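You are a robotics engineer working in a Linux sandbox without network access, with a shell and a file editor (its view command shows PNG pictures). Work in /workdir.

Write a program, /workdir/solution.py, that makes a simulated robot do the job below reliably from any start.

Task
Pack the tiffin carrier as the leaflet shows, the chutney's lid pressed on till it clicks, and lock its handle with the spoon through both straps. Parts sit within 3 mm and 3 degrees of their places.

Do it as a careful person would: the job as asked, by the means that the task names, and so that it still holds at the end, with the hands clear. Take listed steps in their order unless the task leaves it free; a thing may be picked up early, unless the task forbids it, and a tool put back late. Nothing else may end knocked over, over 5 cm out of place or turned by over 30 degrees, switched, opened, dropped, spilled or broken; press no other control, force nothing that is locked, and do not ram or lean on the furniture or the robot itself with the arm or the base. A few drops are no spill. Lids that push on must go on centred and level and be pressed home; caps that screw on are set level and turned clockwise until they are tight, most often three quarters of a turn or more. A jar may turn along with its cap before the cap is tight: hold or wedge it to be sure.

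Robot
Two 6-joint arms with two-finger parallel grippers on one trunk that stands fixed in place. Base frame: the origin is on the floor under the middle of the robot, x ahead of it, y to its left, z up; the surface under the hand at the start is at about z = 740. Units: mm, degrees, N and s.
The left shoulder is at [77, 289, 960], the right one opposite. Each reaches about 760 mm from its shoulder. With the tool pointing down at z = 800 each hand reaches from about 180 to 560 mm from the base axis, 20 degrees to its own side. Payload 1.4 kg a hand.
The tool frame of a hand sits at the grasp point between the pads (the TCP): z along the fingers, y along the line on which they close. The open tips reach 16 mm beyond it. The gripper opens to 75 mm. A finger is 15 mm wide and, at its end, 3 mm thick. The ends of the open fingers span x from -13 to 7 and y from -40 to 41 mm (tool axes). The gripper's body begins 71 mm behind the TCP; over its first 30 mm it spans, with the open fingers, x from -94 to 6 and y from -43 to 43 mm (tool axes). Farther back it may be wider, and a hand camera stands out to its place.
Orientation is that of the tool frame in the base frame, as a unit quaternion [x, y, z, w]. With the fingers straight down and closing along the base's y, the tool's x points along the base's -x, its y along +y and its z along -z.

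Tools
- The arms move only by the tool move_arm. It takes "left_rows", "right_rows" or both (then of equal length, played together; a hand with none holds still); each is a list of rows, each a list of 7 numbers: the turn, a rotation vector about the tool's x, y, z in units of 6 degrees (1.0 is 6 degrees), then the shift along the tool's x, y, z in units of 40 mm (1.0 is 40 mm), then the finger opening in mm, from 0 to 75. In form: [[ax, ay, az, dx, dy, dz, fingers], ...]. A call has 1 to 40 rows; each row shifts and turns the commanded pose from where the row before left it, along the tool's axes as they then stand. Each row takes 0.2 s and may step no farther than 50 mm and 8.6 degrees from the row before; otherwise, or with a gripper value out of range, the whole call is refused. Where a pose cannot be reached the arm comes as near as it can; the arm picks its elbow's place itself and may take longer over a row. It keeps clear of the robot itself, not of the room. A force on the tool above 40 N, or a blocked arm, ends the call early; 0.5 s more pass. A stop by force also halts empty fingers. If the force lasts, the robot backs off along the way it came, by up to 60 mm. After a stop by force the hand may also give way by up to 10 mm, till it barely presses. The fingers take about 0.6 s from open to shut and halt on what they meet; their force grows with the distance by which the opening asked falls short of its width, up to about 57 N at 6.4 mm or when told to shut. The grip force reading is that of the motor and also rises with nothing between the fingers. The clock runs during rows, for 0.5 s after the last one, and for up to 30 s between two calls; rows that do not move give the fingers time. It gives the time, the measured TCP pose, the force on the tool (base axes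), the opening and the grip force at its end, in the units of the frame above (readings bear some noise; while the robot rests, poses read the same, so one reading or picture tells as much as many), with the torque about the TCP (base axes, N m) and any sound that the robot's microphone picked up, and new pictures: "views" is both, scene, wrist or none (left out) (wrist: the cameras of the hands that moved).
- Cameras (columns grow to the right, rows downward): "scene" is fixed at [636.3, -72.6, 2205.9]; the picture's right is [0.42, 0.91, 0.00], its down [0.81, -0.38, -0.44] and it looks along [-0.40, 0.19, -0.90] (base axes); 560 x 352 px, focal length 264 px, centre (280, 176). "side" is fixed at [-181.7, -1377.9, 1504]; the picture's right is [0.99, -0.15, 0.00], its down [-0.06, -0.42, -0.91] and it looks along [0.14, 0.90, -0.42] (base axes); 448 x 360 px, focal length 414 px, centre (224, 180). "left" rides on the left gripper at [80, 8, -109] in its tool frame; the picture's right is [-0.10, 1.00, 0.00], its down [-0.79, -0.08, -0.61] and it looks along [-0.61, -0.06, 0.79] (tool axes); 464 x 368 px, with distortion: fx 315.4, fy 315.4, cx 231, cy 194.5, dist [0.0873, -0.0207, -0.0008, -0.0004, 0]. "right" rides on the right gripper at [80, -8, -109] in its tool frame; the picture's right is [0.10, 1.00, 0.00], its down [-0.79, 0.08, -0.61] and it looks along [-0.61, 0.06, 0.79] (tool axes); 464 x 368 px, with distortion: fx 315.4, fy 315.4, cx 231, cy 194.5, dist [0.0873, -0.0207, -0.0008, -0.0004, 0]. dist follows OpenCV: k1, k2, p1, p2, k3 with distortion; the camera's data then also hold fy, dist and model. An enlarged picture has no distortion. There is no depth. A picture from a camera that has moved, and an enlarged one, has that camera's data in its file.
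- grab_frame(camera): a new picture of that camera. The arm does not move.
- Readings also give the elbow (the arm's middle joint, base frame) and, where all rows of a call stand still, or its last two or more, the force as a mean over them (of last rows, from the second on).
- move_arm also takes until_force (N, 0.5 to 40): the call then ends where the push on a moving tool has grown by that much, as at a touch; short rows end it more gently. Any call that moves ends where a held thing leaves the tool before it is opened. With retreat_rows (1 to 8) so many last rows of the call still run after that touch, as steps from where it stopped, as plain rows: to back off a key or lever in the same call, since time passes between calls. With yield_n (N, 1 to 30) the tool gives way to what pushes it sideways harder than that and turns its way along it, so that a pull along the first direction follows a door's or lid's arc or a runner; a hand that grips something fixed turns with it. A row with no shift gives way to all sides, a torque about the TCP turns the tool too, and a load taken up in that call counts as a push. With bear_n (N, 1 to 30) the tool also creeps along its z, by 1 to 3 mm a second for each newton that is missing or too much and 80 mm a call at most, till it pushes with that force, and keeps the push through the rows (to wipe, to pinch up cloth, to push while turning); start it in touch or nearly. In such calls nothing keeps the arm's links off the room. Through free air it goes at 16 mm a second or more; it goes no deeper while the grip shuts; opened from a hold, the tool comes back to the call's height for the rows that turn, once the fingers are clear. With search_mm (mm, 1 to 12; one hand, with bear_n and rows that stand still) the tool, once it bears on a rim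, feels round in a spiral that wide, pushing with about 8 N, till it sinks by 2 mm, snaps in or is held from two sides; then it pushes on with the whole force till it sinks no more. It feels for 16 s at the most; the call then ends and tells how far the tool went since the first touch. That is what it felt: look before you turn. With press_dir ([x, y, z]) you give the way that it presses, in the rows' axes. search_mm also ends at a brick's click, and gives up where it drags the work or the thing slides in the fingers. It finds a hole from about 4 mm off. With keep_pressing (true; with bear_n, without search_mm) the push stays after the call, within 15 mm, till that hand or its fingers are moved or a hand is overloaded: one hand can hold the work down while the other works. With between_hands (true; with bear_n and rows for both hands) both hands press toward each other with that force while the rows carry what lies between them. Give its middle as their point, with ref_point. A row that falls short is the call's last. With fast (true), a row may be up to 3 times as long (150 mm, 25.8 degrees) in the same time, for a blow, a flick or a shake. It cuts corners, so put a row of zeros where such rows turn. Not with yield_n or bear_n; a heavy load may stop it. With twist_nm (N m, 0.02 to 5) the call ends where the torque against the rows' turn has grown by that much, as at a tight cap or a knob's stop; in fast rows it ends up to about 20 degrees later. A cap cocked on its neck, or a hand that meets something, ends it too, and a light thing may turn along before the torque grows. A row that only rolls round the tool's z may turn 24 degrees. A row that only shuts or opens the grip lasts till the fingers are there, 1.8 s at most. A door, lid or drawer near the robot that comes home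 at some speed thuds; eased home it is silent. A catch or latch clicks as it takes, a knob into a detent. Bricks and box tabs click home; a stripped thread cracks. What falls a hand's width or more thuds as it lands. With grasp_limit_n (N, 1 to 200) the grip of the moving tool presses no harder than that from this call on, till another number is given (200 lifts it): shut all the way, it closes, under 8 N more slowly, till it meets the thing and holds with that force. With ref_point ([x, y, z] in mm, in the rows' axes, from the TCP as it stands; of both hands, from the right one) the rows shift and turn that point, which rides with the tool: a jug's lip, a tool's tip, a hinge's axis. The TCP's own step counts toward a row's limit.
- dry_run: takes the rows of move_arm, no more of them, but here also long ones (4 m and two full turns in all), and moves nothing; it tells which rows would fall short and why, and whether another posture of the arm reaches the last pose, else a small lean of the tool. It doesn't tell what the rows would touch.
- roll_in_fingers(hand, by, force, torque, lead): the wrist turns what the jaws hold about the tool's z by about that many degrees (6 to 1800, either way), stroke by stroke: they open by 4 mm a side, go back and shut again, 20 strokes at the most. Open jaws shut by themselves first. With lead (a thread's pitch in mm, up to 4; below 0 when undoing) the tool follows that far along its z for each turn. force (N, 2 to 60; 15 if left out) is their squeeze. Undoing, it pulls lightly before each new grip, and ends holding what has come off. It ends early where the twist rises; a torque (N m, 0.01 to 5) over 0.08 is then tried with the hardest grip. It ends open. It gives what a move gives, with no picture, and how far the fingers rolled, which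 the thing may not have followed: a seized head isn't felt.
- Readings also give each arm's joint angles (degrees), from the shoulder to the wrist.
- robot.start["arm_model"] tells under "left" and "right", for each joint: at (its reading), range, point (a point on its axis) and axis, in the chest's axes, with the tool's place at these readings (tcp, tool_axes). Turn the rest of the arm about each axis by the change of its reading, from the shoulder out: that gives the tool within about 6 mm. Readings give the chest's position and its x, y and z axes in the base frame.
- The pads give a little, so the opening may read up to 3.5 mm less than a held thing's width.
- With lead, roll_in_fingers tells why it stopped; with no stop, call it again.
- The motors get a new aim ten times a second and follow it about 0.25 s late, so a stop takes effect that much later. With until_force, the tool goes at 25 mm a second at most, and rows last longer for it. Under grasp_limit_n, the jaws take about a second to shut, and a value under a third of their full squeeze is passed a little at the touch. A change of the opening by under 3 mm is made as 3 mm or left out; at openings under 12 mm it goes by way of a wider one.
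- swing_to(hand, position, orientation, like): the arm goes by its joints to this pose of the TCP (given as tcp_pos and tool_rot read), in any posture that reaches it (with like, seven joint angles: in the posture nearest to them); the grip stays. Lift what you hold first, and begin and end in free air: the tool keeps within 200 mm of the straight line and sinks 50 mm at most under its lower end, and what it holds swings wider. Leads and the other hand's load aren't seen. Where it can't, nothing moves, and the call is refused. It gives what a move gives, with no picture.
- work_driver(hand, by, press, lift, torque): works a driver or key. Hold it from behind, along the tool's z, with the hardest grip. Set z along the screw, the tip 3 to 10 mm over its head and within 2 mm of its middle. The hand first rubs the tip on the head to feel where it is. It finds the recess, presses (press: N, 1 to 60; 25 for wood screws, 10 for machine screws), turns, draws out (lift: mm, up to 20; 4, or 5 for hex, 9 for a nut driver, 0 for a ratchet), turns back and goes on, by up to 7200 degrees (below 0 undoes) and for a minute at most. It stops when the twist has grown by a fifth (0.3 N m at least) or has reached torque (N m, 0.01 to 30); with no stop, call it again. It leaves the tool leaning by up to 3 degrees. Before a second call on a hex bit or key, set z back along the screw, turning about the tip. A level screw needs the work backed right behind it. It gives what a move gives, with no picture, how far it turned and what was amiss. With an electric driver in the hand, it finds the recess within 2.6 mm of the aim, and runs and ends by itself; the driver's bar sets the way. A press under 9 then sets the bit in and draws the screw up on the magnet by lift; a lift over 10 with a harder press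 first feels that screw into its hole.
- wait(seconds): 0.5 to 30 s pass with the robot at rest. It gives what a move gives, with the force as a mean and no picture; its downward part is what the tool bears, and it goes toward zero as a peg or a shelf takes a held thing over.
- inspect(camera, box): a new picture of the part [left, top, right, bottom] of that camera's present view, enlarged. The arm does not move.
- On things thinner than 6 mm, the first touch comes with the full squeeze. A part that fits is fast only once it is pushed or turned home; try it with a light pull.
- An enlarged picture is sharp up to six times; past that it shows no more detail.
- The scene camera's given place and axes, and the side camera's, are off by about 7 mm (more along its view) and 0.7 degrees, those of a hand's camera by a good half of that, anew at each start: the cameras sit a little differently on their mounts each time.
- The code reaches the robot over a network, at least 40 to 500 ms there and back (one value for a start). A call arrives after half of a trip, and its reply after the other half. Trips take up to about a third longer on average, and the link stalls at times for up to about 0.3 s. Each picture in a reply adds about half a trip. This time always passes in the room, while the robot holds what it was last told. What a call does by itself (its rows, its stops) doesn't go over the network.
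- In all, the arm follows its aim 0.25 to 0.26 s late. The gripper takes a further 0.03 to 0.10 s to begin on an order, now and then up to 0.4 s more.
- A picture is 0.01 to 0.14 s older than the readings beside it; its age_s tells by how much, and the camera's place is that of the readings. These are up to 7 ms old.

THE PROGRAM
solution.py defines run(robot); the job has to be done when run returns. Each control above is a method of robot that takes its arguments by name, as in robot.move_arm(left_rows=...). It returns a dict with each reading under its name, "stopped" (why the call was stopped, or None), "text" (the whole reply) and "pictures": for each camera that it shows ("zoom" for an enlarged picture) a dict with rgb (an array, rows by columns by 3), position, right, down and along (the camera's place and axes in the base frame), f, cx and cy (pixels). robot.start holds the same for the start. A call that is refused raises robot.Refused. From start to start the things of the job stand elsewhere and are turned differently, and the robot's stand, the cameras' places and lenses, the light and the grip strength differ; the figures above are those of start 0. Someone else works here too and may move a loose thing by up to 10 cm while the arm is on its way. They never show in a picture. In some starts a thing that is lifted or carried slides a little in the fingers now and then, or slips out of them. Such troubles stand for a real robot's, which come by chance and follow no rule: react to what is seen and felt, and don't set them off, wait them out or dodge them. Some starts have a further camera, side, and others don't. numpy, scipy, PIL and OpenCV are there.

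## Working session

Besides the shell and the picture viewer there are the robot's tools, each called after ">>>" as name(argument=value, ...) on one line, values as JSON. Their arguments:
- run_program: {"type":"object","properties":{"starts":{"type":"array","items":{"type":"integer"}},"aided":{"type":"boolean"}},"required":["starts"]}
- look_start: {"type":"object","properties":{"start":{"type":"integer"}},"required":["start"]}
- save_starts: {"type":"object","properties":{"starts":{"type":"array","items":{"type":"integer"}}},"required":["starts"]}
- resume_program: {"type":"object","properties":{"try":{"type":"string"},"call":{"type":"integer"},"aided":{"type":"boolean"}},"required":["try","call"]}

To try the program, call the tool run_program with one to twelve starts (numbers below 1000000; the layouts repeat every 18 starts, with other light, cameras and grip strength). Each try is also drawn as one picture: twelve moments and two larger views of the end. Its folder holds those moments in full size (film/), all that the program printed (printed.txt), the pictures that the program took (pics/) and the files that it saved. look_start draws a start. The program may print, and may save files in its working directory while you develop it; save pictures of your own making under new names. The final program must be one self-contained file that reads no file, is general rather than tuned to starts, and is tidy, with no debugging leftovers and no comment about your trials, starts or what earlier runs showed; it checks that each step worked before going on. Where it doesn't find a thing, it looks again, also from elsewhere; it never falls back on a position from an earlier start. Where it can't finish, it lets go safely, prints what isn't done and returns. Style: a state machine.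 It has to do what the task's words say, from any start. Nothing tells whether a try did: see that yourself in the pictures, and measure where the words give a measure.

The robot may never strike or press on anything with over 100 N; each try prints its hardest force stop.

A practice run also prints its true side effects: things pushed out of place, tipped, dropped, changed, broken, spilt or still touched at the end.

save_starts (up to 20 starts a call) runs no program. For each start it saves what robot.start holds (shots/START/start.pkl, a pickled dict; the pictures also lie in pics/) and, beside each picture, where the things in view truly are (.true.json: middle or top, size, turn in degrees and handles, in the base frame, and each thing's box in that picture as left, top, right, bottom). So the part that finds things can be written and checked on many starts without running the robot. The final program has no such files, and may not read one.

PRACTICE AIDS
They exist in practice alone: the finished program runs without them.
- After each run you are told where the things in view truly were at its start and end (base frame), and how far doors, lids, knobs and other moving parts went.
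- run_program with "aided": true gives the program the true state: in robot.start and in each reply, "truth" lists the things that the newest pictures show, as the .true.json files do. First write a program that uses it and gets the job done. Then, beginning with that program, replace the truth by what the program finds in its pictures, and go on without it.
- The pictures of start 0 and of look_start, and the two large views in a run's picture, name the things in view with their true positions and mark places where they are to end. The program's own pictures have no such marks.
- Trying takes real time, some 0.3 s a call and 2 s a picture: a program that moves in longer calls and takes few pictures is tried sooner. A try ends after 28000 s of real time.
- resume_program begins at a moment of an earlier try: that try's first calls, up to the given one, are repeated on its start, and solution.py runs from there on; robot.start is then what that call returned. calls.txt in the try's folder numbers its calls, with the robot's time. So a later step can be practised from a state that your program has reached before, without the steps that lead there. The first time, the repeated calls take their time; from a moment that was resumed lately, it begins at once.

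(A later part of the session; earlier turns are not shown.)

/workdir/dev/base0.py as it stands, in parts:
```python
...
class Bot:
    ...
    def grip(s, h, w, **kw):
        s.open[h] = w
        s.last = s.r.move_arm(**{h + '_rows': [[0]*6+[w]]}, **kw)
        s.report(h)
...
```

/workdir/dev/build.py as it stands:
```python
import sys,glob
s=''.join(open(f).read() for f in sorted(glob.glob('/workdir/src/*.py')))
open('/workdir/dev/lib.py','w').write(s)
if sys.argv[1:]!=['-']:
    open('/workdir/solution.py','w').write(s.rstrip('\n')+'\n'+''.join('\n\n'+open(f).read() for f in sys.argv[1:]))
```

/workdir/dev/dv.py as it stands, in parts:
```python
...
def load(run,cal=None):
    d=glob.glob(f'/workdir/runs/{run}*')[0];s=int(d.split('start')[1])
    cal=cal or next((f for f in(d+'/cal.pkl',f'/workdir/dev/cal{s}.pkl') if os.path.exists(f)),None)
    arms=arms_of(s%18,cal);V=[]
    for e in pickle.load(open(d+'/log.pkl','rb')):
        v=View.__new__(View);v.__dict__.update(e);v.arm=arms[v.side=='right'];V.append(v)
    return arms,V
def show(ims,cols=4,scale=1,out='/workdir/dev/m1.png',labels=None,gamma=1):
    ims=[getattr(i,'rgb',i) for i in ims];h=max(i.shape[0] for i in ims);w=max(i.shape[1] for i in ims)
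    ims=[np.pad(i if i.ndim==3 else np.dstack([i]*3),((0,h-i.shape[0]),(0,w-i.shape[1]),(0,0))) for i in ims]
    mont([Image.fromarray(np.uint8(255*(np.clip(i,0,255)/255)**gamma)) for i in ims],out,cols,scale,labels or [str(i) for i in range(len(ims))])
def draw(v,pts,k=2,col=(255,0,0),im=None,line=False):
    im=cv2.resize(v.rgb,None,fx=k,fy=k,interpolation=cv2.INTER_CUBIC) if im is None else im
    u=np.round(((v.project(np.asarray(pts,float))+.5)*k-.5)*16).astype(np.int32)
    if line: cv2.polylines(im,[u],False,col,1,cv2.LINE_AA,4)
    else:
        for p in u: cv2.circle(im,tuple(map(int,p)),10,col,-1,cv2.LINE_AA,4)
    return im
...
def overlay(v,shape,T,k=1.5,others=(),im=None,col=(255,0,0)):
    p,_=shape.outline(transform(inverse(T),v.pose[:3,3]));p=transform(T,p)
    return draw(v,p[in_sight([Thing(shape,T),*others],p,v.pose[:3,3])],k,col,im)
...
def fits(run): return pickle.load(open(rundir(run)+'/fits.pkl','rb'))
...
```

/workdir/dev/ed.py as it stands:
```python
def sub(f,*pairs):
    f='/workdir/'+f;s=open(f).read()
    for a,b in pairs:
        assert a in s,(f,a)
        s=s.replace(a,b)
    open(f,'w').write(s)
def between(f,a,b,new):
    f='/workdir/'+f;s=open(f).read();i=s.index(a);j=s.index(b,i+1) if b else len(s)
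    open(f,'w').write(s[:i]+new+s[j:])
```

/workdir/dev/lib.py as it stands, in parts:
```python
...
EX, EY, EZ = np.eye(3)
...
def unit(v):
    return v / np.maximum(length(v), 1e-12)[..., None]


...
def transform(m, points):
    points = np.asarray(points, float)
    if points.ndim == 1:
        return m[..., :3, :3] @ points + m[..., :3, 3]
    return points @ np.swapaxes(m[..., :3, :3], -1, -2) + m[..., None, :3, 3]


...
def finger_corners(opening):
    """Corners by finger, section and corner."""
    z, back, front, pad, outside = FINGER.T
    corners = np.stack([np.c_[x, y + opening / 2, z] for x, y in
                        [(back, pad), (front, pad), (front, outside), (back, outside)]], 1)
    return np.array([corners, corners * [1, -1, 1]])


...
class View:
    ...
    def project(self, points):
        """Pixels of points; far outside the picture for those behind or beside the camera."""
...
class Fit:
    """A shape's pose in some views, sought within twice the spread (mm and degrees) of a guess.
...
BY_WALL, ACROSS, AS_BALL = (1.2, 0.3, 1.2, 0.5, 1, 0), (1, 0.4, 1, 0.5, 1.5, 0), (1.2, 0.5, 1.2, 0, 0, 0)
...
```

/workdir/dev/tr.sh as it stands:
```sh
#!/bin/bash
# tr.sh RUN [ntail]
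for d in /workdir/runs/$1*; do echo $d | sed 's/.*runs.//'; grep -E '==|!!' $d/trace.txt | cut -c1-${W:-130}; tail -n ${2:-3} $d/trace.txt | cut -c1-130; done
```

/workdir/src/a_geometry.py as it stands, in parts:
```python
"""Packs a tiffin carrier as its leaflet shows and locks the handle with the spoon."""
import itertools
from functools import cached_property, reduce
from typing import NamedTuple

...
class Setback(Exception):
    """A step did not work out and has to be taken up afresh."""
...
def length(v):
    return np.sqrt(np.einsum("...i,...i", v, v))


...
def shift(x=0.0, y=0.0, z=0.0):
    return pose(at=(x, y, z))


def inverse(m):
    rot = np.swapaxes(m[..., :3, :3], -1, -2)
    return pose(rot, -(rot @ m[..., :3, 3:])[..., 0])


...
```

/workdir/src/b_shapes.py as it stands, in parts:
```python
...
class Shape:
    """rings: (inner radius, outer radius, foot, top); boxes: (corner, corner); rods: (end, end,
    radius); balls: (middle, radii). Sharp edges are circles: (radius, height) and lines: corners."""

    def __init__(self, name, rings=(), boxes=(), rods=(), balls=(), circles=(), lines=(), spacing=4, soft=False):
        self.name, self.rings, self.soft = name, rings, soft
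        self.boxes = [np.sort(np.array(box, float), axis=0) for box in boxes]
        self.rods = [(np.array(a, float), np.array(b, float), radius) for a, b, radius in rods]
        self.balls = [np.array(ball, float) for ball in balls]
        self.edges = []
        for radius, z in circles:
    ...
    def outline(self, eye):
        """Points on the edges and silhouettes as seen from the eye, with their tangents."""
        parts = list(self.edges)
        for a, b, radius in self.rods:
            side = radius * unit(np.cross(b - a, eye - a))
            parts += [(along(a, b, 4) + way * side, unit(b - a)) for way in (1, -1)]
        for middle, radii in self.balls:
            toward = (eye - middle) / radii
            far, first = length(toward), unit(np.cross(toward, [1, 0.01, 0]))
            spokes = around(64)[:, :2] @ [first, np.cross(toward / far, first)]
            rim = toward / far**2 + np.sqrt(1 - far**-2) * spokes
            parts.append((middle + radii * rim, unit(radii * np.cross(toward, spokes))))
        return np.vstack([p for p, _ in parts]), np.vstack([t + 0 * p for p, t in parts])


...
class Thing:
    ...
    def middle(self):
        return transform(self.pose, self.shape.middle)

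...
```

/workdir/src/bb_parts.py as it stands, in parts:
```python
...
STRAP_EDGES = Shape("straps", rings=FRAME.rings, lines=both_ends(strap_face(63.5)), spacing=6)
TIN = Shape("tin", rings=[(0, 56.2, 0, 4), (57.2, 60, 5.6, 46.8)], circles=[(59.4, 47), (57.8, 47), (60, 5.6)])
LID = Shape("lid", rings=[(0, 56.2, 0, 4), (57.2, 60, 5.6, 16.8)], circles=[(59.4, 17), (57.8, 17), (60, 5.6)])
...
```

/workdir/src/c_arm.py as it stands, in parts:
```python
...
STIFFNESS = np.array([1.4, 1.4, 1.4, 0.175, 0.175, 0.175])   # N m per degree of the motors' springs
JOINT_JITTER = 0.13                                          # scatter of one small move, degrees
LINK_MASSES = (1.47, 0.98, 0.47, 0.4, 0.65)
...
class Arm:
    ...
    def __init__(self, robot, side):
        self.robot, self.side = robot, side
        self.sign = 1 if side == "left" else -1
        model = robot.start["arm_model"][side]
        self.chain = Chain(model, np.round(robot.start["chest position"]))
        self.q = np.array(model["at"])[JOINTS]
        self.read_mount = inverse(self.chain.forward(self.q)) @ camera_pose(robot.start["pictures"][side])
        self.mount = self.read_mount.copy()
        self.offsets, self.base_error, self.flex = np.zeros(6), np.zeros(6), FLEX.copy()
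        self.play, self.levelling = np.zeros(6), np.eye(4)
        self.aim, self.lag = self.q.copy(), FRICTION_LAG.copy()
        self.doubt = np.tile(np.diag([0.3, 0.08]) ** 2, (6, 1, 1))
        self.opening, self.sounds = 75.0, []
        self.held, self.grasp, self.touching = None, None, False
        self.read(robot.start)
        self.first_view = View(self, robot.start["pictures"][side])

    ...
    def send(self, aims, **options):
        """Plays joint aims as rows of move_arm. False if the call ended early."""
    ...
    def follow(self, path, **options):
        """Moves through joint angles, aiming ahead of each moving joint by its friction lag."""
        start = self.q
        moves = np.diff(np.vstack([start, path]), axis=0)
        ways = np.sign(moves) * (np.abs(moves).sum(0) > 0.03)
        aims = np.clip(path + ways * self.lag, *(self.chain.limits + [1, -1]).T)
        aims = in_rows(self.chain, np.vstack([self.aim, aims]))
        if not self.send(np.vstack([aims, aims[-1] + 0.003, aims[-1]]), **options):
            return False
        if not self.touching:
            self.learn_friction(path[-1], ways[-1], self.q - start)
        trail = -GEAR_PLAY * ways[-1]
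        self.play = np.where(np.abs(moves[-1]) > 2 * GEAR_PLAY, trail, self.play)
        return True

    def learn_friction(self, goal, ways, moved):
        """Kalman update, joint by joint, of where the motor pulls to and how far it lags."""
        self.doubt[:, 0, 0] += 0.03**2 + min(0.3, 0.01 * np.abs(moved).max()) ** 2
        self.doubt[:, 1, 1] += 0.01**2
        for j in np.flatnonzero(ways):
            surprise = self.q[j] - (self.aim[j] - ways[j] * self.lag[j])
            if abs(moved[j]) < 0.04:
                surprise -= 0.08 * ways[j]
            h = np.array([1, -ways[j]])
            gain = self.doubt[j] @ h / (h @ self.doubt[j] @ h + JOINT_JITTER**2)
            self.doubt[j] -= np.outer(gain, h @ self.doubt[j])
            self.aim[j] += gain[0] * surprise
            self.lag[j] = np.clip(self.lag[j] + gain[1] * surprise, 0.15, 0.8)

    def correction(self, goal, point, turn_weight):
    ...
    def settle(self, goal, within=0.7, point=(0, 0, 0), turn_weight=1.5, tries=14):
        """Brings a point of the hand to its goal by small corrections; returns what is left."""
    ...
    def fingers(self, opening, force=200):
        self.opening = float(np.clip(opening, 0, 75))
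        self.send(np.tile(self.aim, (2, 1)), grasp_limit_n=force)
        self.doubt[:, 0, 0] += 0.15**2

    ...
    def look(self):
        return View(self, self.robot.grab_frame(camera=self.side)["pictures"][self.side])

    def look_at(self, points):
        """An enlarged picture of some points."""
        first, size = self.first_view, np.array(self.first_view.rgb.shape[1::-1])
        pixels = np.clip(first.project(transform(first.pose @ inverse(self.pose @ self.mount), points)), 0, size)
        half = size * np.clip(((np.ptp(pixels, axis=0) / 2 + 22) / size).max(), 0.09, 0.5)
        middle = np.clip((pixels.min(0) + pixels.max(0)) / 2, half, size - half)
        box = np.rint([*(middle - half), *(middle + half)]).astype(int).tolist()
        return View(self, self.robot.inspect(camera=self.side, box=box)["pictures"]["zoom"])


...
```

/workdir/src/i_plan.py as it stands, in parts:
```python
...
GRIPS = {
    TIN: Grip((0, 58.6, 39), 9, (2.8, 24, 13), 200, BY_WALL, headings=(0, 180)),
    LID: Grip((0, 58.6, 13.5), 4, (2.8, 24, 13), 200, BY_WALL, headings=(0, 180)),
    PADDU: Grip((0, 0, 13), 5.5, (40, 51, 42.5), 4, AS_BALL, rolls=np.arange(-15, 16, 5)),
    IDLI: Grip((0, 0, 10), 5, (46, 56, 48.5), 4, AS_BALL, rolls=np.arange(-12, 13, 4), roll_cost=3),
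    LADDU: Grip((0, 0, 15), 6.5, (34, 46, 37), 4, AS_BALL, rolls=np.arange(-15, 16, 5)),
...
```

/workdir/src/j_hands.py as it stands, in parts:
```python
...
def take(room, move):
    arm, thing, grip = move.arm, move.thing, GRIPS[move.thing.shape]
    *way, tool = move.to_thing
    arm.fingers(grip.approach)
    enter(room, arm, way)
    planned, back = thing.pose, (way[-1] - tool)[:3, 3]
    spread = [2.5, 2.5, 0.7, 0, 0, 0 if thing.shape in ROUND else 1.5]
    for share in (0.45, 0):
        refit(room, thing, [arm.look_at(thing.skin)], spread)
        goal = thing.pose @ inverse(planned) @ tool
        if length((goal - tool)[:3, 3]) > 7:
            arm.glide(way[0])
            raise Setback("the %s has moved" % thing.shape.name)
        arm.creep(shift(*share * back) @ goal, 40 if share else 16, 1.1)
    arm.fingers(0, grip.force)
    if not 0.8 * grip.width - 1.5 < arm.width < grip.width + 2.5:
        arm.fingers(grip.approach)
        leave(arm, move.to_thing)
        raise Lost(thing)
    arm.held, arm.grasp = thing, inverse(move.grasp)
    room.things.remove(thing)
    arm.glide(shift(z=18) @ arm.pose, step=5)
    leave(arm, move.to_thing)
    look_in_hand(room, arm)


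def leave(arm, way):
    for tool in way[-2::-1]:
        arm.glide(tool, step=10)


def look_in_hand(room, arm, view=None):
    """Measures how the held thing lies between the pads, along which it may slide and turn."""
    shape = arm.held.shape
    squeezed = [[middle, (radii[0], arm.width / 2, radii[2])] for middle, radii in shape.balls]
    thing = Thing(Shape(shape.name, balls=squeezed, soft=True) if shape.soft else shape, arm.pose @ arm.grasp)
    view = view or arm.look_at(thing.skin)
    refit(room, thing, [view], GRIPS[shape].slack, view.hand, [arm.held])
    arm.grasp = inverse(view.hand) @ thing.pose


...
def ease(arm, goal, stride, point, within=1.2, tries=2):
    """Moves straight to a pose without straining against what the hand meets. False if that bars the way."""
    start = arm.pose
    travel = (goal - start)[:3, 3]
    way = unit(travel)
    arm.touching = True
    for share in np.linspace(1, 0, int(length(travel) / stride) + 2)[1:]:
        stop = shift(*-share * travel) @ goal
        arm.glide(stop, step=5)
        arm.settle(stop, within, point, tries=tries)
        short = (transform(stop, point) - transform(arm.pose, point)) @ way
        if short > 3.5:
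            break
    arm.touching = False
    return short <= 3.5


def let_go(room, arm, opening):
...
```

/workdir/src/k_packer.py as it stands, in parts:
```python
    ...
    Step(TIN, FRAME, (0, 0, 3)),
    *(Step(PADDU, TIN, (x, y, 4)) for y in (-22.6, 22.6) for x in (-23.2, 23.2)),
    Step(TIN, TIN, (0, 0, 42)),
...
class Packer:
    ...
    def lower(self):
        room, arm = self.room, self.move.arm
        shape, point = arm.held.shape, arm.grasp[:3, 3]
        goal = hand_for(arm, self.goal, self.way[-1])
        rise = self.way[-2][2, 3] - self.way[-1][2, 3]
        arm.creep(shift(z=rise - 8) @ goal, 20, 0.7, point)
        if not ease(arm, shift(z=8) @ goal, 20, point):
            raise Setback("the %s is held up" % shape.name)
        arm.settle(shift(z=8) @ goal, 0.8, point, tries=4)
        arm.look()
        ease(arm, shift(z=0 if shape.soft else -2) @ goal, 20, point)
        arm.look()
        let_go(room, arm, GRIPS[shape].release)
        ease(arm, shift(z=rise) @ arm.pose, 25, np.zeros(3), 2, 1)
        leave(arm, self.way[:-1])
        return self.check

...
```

View /workdir/dev/m1.png

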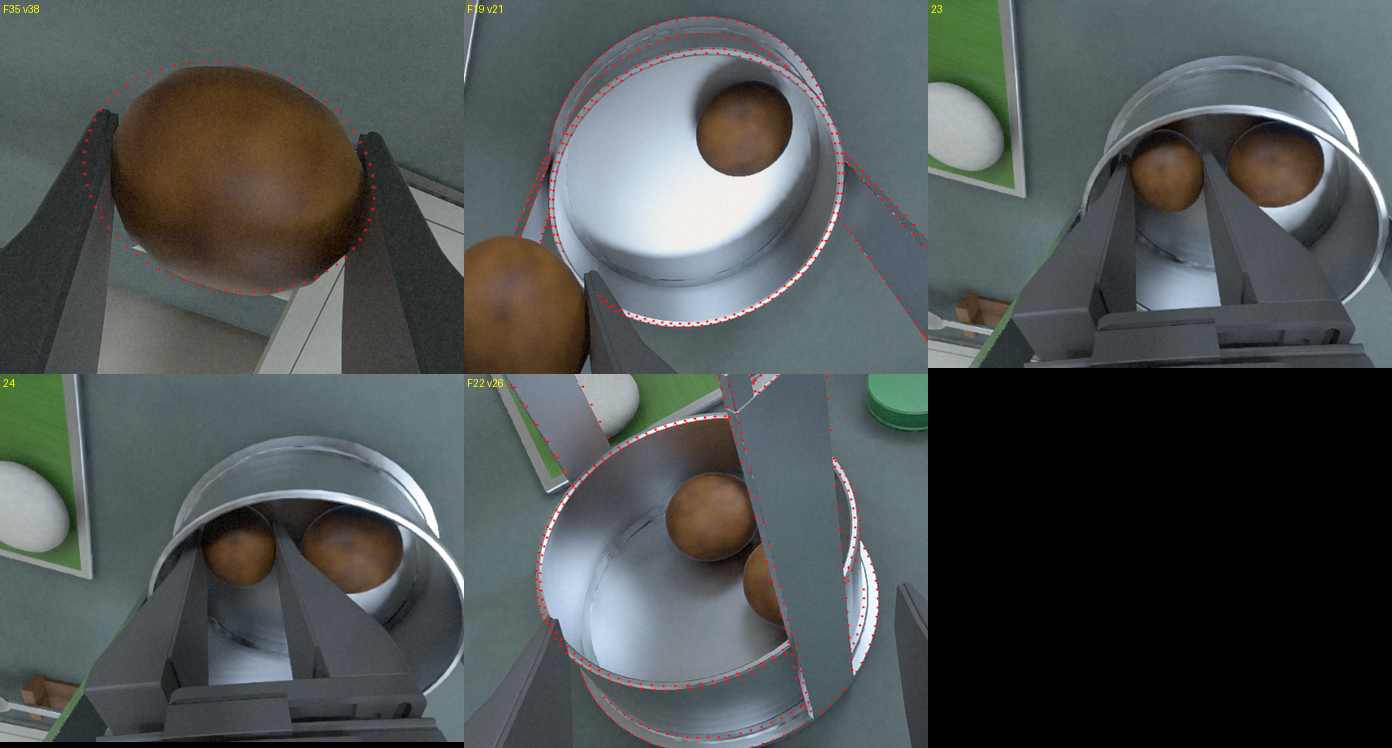

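```bash
cd /workdir && python3 - <<'E'
import sys; sys.path.insert(0,'dev')
from ed import *
sub('src/b_shapes.py',('''            parts.append((middle + radii * rim, unit(radii * np.cross(toward, spokes))))
''','''            tangents, flat = np.cross(toward, spokes), middle[2] / radii[2]
            cut = np.abs(rim[:, 2]) > flat
            rim[cut] = np.c_[np.sqrt(1 - flat**2) * unit(rim[cut, :2]), flat * np.sign(rim[cut, 2])]
            tangents[cut] = np.cross(EZ, rim[cut])
            parts.append((middle + radii * rim, unit(radii * tangents)))
'''),('''radius); balls: (middle, radii). Sharp edges are circles: (radius, height) and lines: corners."""''','''radius); balls, a little flat below and above: (middle, radii). Sharp edges are circles:
    (radius, height) and lines: corners."""'''))
E
python3 dev/build.py -; cd dev; python3 - <<'E'
from dv import *
a,V=load('020');F=fits('020');ims=[]
for i in(10,12,20,26,29,35):
    f=F[i];v=V[f['views'][0]]
    for w in(v.width,v.width-2,v.width-4):
        S=Shape('p',balls=[[(0,0,13),(20,w/2,14.7)]],soft=True);g=Fit(S,f['guess'],[v],AS_BALL,(),v.hand)
        print(round(w,1),round(g.support,2),(v.hand[:3,:3].T@(g.pose-f['guess'])[:3,3]).round(1),end=' | ')
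        if w==v.width-2 and i in(20,35):
            im=overlay(v,S,g.pose,1.3)
            for fc in finger_corners(v.width):
                for k in range(3): draw(v,transform(v.hand,fc[:4,k]),1.3,(0,255,0),im,True)
            ims.append(im)
    print()
show(ims,2,gamma=.6)
E
```

```text
32.9 0.86 [ 0.8  0.  -0.1] | 30.9 0.67 [ 0.4 -1.1 -0.2] | 28.9 0.49 [ 1.   0.1 -0.4] | 
32.8 0.82 [ 0.4 -0.1  0.3] | 30.8 0.69 [0.5 0.3 0.1] | 28.8 0.6 [ 0.6 -0.  -0. ] | 
32.6 0.75 [-0.3 -0.1  0.4] | 30.6 0.59 [-0.6  0.8  0.2] | 28.6 0.5 [-0.3 -1.3  0.8] | 
33.5 0.72 [ 0.3  0.4 -0.5] | 31.5 0.58 [ 0.5  0.6 -0.8] | 29.5 0.56 [ 0.4  0.1 -0.8] | 
33.5 0.68 [ 0.5 -0.7 -1.5] | 31.5 0.6 [ 1.3  0.7 -1. ] | 29.5 0.56 [ 0.6  0.4 -1.4] | 
32.9 0.68 [0.5 0.7 0. ] | 30.9 0.61 [ 0.4 -0.3  1.1] | 28.9 0.48 [ 0.6 -0.2  0.6] | 
```

View /workdir/dev/m1.png

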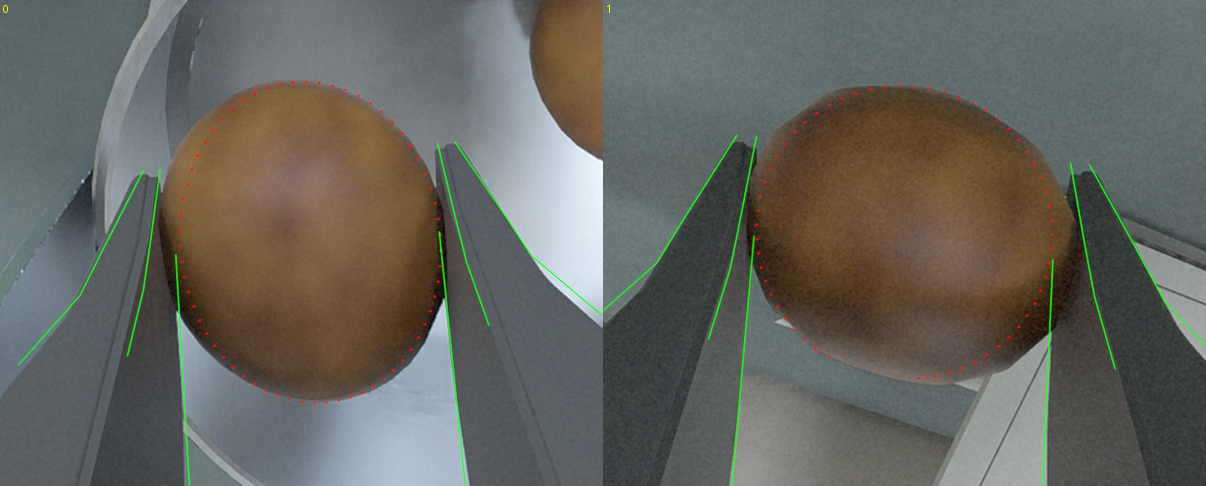

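```bash
cd /workdir && python3 - <<'E'
import sys; sys.path.insert(0,'dev')
from ed import *
sub('src/c_arm.py',('''        """An enlarged picture of some points."""
        first, size = self.first_view, np.array(self.first_view.rgb.shape[1::-1])
        pixels = np.clip(first.project(transform(first.pose @ inverse(self.pose @ self.mount), points)), 0, size)
        half = size * np.clip(((np.ptp(pixels, axis=0) / 2 + 22) / size).max(), 0.09, 0.5)
''','''        """An enlarged picture of some points, with at most four pixels to the millimetre."""
        first, size = self.first_view, np.array(self.first_view.rgb.shape[1::-1])
        local = transform(inverse(self.pose @ self.mount), points)
        pixels = np.clip(first.project(transform(first.pose, local)), 0, size)
        share = max(((np.ptp(pixels, axis=0) + 44) / size).max(), first.focal / (4 * length(local).mean()))
        half = size * np.clip(share, 0.18, 1) / 2
'''),
('''        self.held, self.grasp, self.touching = None, None, False
''','''        self.learned, self.learning_bound = np.zeros(6), np.inf
        self.held, self.grasp = None, None
'''),
('''        if not self.touching:
            self.learn_friction(''','''        self.learn_friction('''),
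('''            self.aim[j] += gain[0] * surprise
''','''            learned[j] += gain[0] * surprise
'''),
('''        for j in np.flatnonzero(ways):''','''        learned = self.learned.copy()
        for j in np.flatnonzero(ways):'''),
('''            self.lag[j] = np.clip(self.lag[j] + gain[1] * surprise, 0.15, 0.8)
''','''            if abs(surprise) < 0.5:
                self.lag[j] = np.clip(self.lag[j] + gain[1] * surprise, 0.15, 0.8)
        learned = np.clip(learned, -self.learning_bound, self.learning_bound)
        self.aim, self.learned = self.aim + learned - self.learned, learned

    @contextmanager
    def yielding(self):
        """Within this, the arm does not strain against what it touches, so that chamfers can guide it."""
        self.learned, self.learning_bound = np.zeros(6), MOST_STRAIN
        try:
            yield
        finally:
            self.learning_bound = np.inf
'''),
('JOINT_JITTER =','MOST_STRAIN = np.array([0.4, 0.6, 0.6, 0.5, 0.5, 0.5])       # degrees that it adds to get its way in touch\nJOINT_JITTER ='),
('''        self.send(np.tile(self.aim, (2, 1)), grasp_limit_n=force)''','''        self.send(np.tile(self.aim, (5, 1)), grasp_limit_n=force)'''))
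sub('src/a_geometry.py',('import itertools\n','import itertools\nfrom contextlib import contextmanager\n'))
sub('src/j_hands.py',('    arm.touching = True\n',''),('    arm.touching = False\n',''),('Moves straight to a pose without straining against what the hand meets. False if that bars the way.','Moves straight to a pose, stride by stride. False if something bars the way.'),
('arm.fingers(0, grip.force)','arm.fingers(grip.width - 9, grip.force)'),('0.8 * grip.width - 1.5 < arm.width','max(1, grip.width - 8) < arm.width'),('arm.width / 2, radii[2]','arm.width / 2 + 0.4, radii[2]'),
('view = view or arm.look_at(thing.skin)','view = view or arm.look()'))
sub('src/i_plan.py',('42.5), 4,','42.5), 3,'),('48.5), 4,','48.5), 3,'),('37), 4,','37), 3,'))
sub('src/bb_parts.py',('(0, 56.2, 0, 4)','(0, 56.2, 0, 5)'))
sub('src/k_packer.py',('y, 4))','y, 5))'),('18, 4)','18, 5)'),('-24, 4)','-24, 5)'),('(-23.2, 23.2)','(-22.9, 22.9)'))
between('src/k_packer.py','        if not ease(arm, shift(z=8)','        leave(arm, self.way','''        with arm.yielding():
            if not ease(arm, shift(z=8) @ goal, 20, point):
                raise Setback("the %s is held up" % shape.name)
            arm.settle(shift(z=8) @ goal, 0.8, point, tries=4)
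            arm.look()
            ease(arm, shift(z=0 if shape.soft else -2) @ goal, 20, point)
        arm.look()
        let_go(room, arm, GRIPS[shape].release)
        with arm.yielding():
            ease(arm, shift(z=rise) @ arm.pose, 25, np.zeros(3), 2, 1)
''')
E
echo '{}' > dev/cfg.json; python3 dev/build.py dev/util.py dev/e9.py dev/wrap.py
```

```text
(no output)
```

>>> run_program(starts=[0])

```text
start 0: the program crashed; ended at 145 s after 86 calls; force stops 0; side effects: none; picture: runs/021_start0/film.png
truly, at the start (base frame, mm): carrier frame middle [400.0, 45.0, 824.0], turned -77.0 degrees; tiffin tin middle [242.0, 222.0, 763.0], turned 77.0 degrees; tiffin tin middle [258.0, 403.0, 763.0], turned 105.0 degrees; tiffin tin middle [424.0, 420.0, 763.0], turned 96.0 degrees; shallow tiffin lid middle [396.0, 254.0, 748.0], turned 90.0 degrees; fried paddu dumpling middle [223.0, -103.0, 757.0], turned -90.0 degrees; fried paddu dumpling middle [301.0, -208.0, 757.0], turned -8.0 degrees; fried paddu dumpling middle [393.0, -349.0, 753.0], turned -135.0 degrees; fried paddu dumpling middle [550.0, -273.0, 753.0], turned 15.0 degrees; small idli middle [297.0, -79.0, 754.0], turned 14.0 degrees; small idli middle [204.0, -273.0, 754.0], turned 3.0 degrees; small idli middle [391.0, -93.0, 754.0], turned -115.0 degrees; boondi laddu middle [376.0, -195.0, 759.0], turned 169.0 degrees; boondi laddu middle [503.0, -190.0, 755.0], turned 53.0 degrees; chutney cup middle [225.0, 79.0, 754.0], turned 62.0 degrees; carrier handle middle [558.0, 207.0, 763.0], turned 84.0 degrees
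truly, at the end (base frame, mm): carrier frame middle [400.0, 45.0, 824.0], turned -77.0 degrees; tiffin tin middle [242.0, 222.0, 763.0], turned 77.0 degrees; tiffin tin middle [400.0, 45.0, 767.0], turned -78.0 degrees; tiffin tin middle [424.0, 420.0, 763.0], turned 96.0 degrees; shallow tiffin lid middle [396.0, 254.0, 748.0], turned 90.0 degrees; fried paddu dumpling middle [223.0, -103.0, 757.0], turned -90.0 degrees; fried paddu dumpling middle [271.0, -256.0, 757.0], turned -7.0 degrees; fried paddu dumpling middle [393.0, -349.0, 753.0], turned -135.0 degrees; fried paddu dumpling middle [550.0, -273.0, 753.0], turned 15.0 degrees; small idli middle [297.0, -79.0, 754.0], turned 14.0 degrees; small idli middle [204.0, -273.0, 754.0], turned 3.0 degrees; small idli middle [391.0, -93.0, 754.0], turned -115.0 degrees; boondi laddu middle [376.0, -195.0, 759.0], turned 169.0 degrees; boondi laddu middle [503.0, -190.0, 755.0], turned 53.0 degrees; chutney cup middle [225.0, 79.0, 754.0], turned 62.0 degrees; carrier handle middle [558.0, 207.0, 763.0], turned 84.0 degrees
Traceback (most recent call last):
  File "solution.py", line 1798, in run
    try: _run(Spy(robot))
         ~~~~^^^^^^^^^^^^
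  File "solution.py", line 1761, in run
    state=state()
  File "solution.py", line 1645, in fetch
    take(self.room, self.move)
    ~~~~^^^^^^^^^^^^^^^^^^^^^^
  File "solution.py", line 1488, in take
    refit(room, thing, [arm.look_at(thing.skin)], spread)
    ~~~~~^^^^^^^^^^^^^^^^^^^^^^^^^^^^^^^^^^^^^^^^^^^^^^^^
  File "solution.py", line 1470, in refit
    raise Lost(thing)
<run_path>.Lost: the paddu is not where it was
```

```bash
cd /workdir && dev/tr.sh 021
```

```text
021_start0
2 == MOVE tin left [96, 10, 0] [-87, 10, 0] merit -0.2 True
82 == PLACED 0 tin [0 0.6 0.3] tilt 0.5 frame [400.9 44.9 739.3]
83 == MOVE paddu right [-24, -5, 10] [-7, -5, 10] merit -2.8 True
84 fingers r (51,) 50.9 0.2
86 F8 paddu [9] [304.8 -205.1 743.6] d [3.2 1.3 0.4 0 0 -0.] sup 0.27 seen 1.00 [0.3 0.2 0.7 0 0 0.]
86 F9 paddu [9] [286.2 -205.7 743.2] d [-15.4 0.8 0 0 0 -0.] sup 0.27 seen 1.00 [0.5 0.2 1.4 0 0 0.]
```

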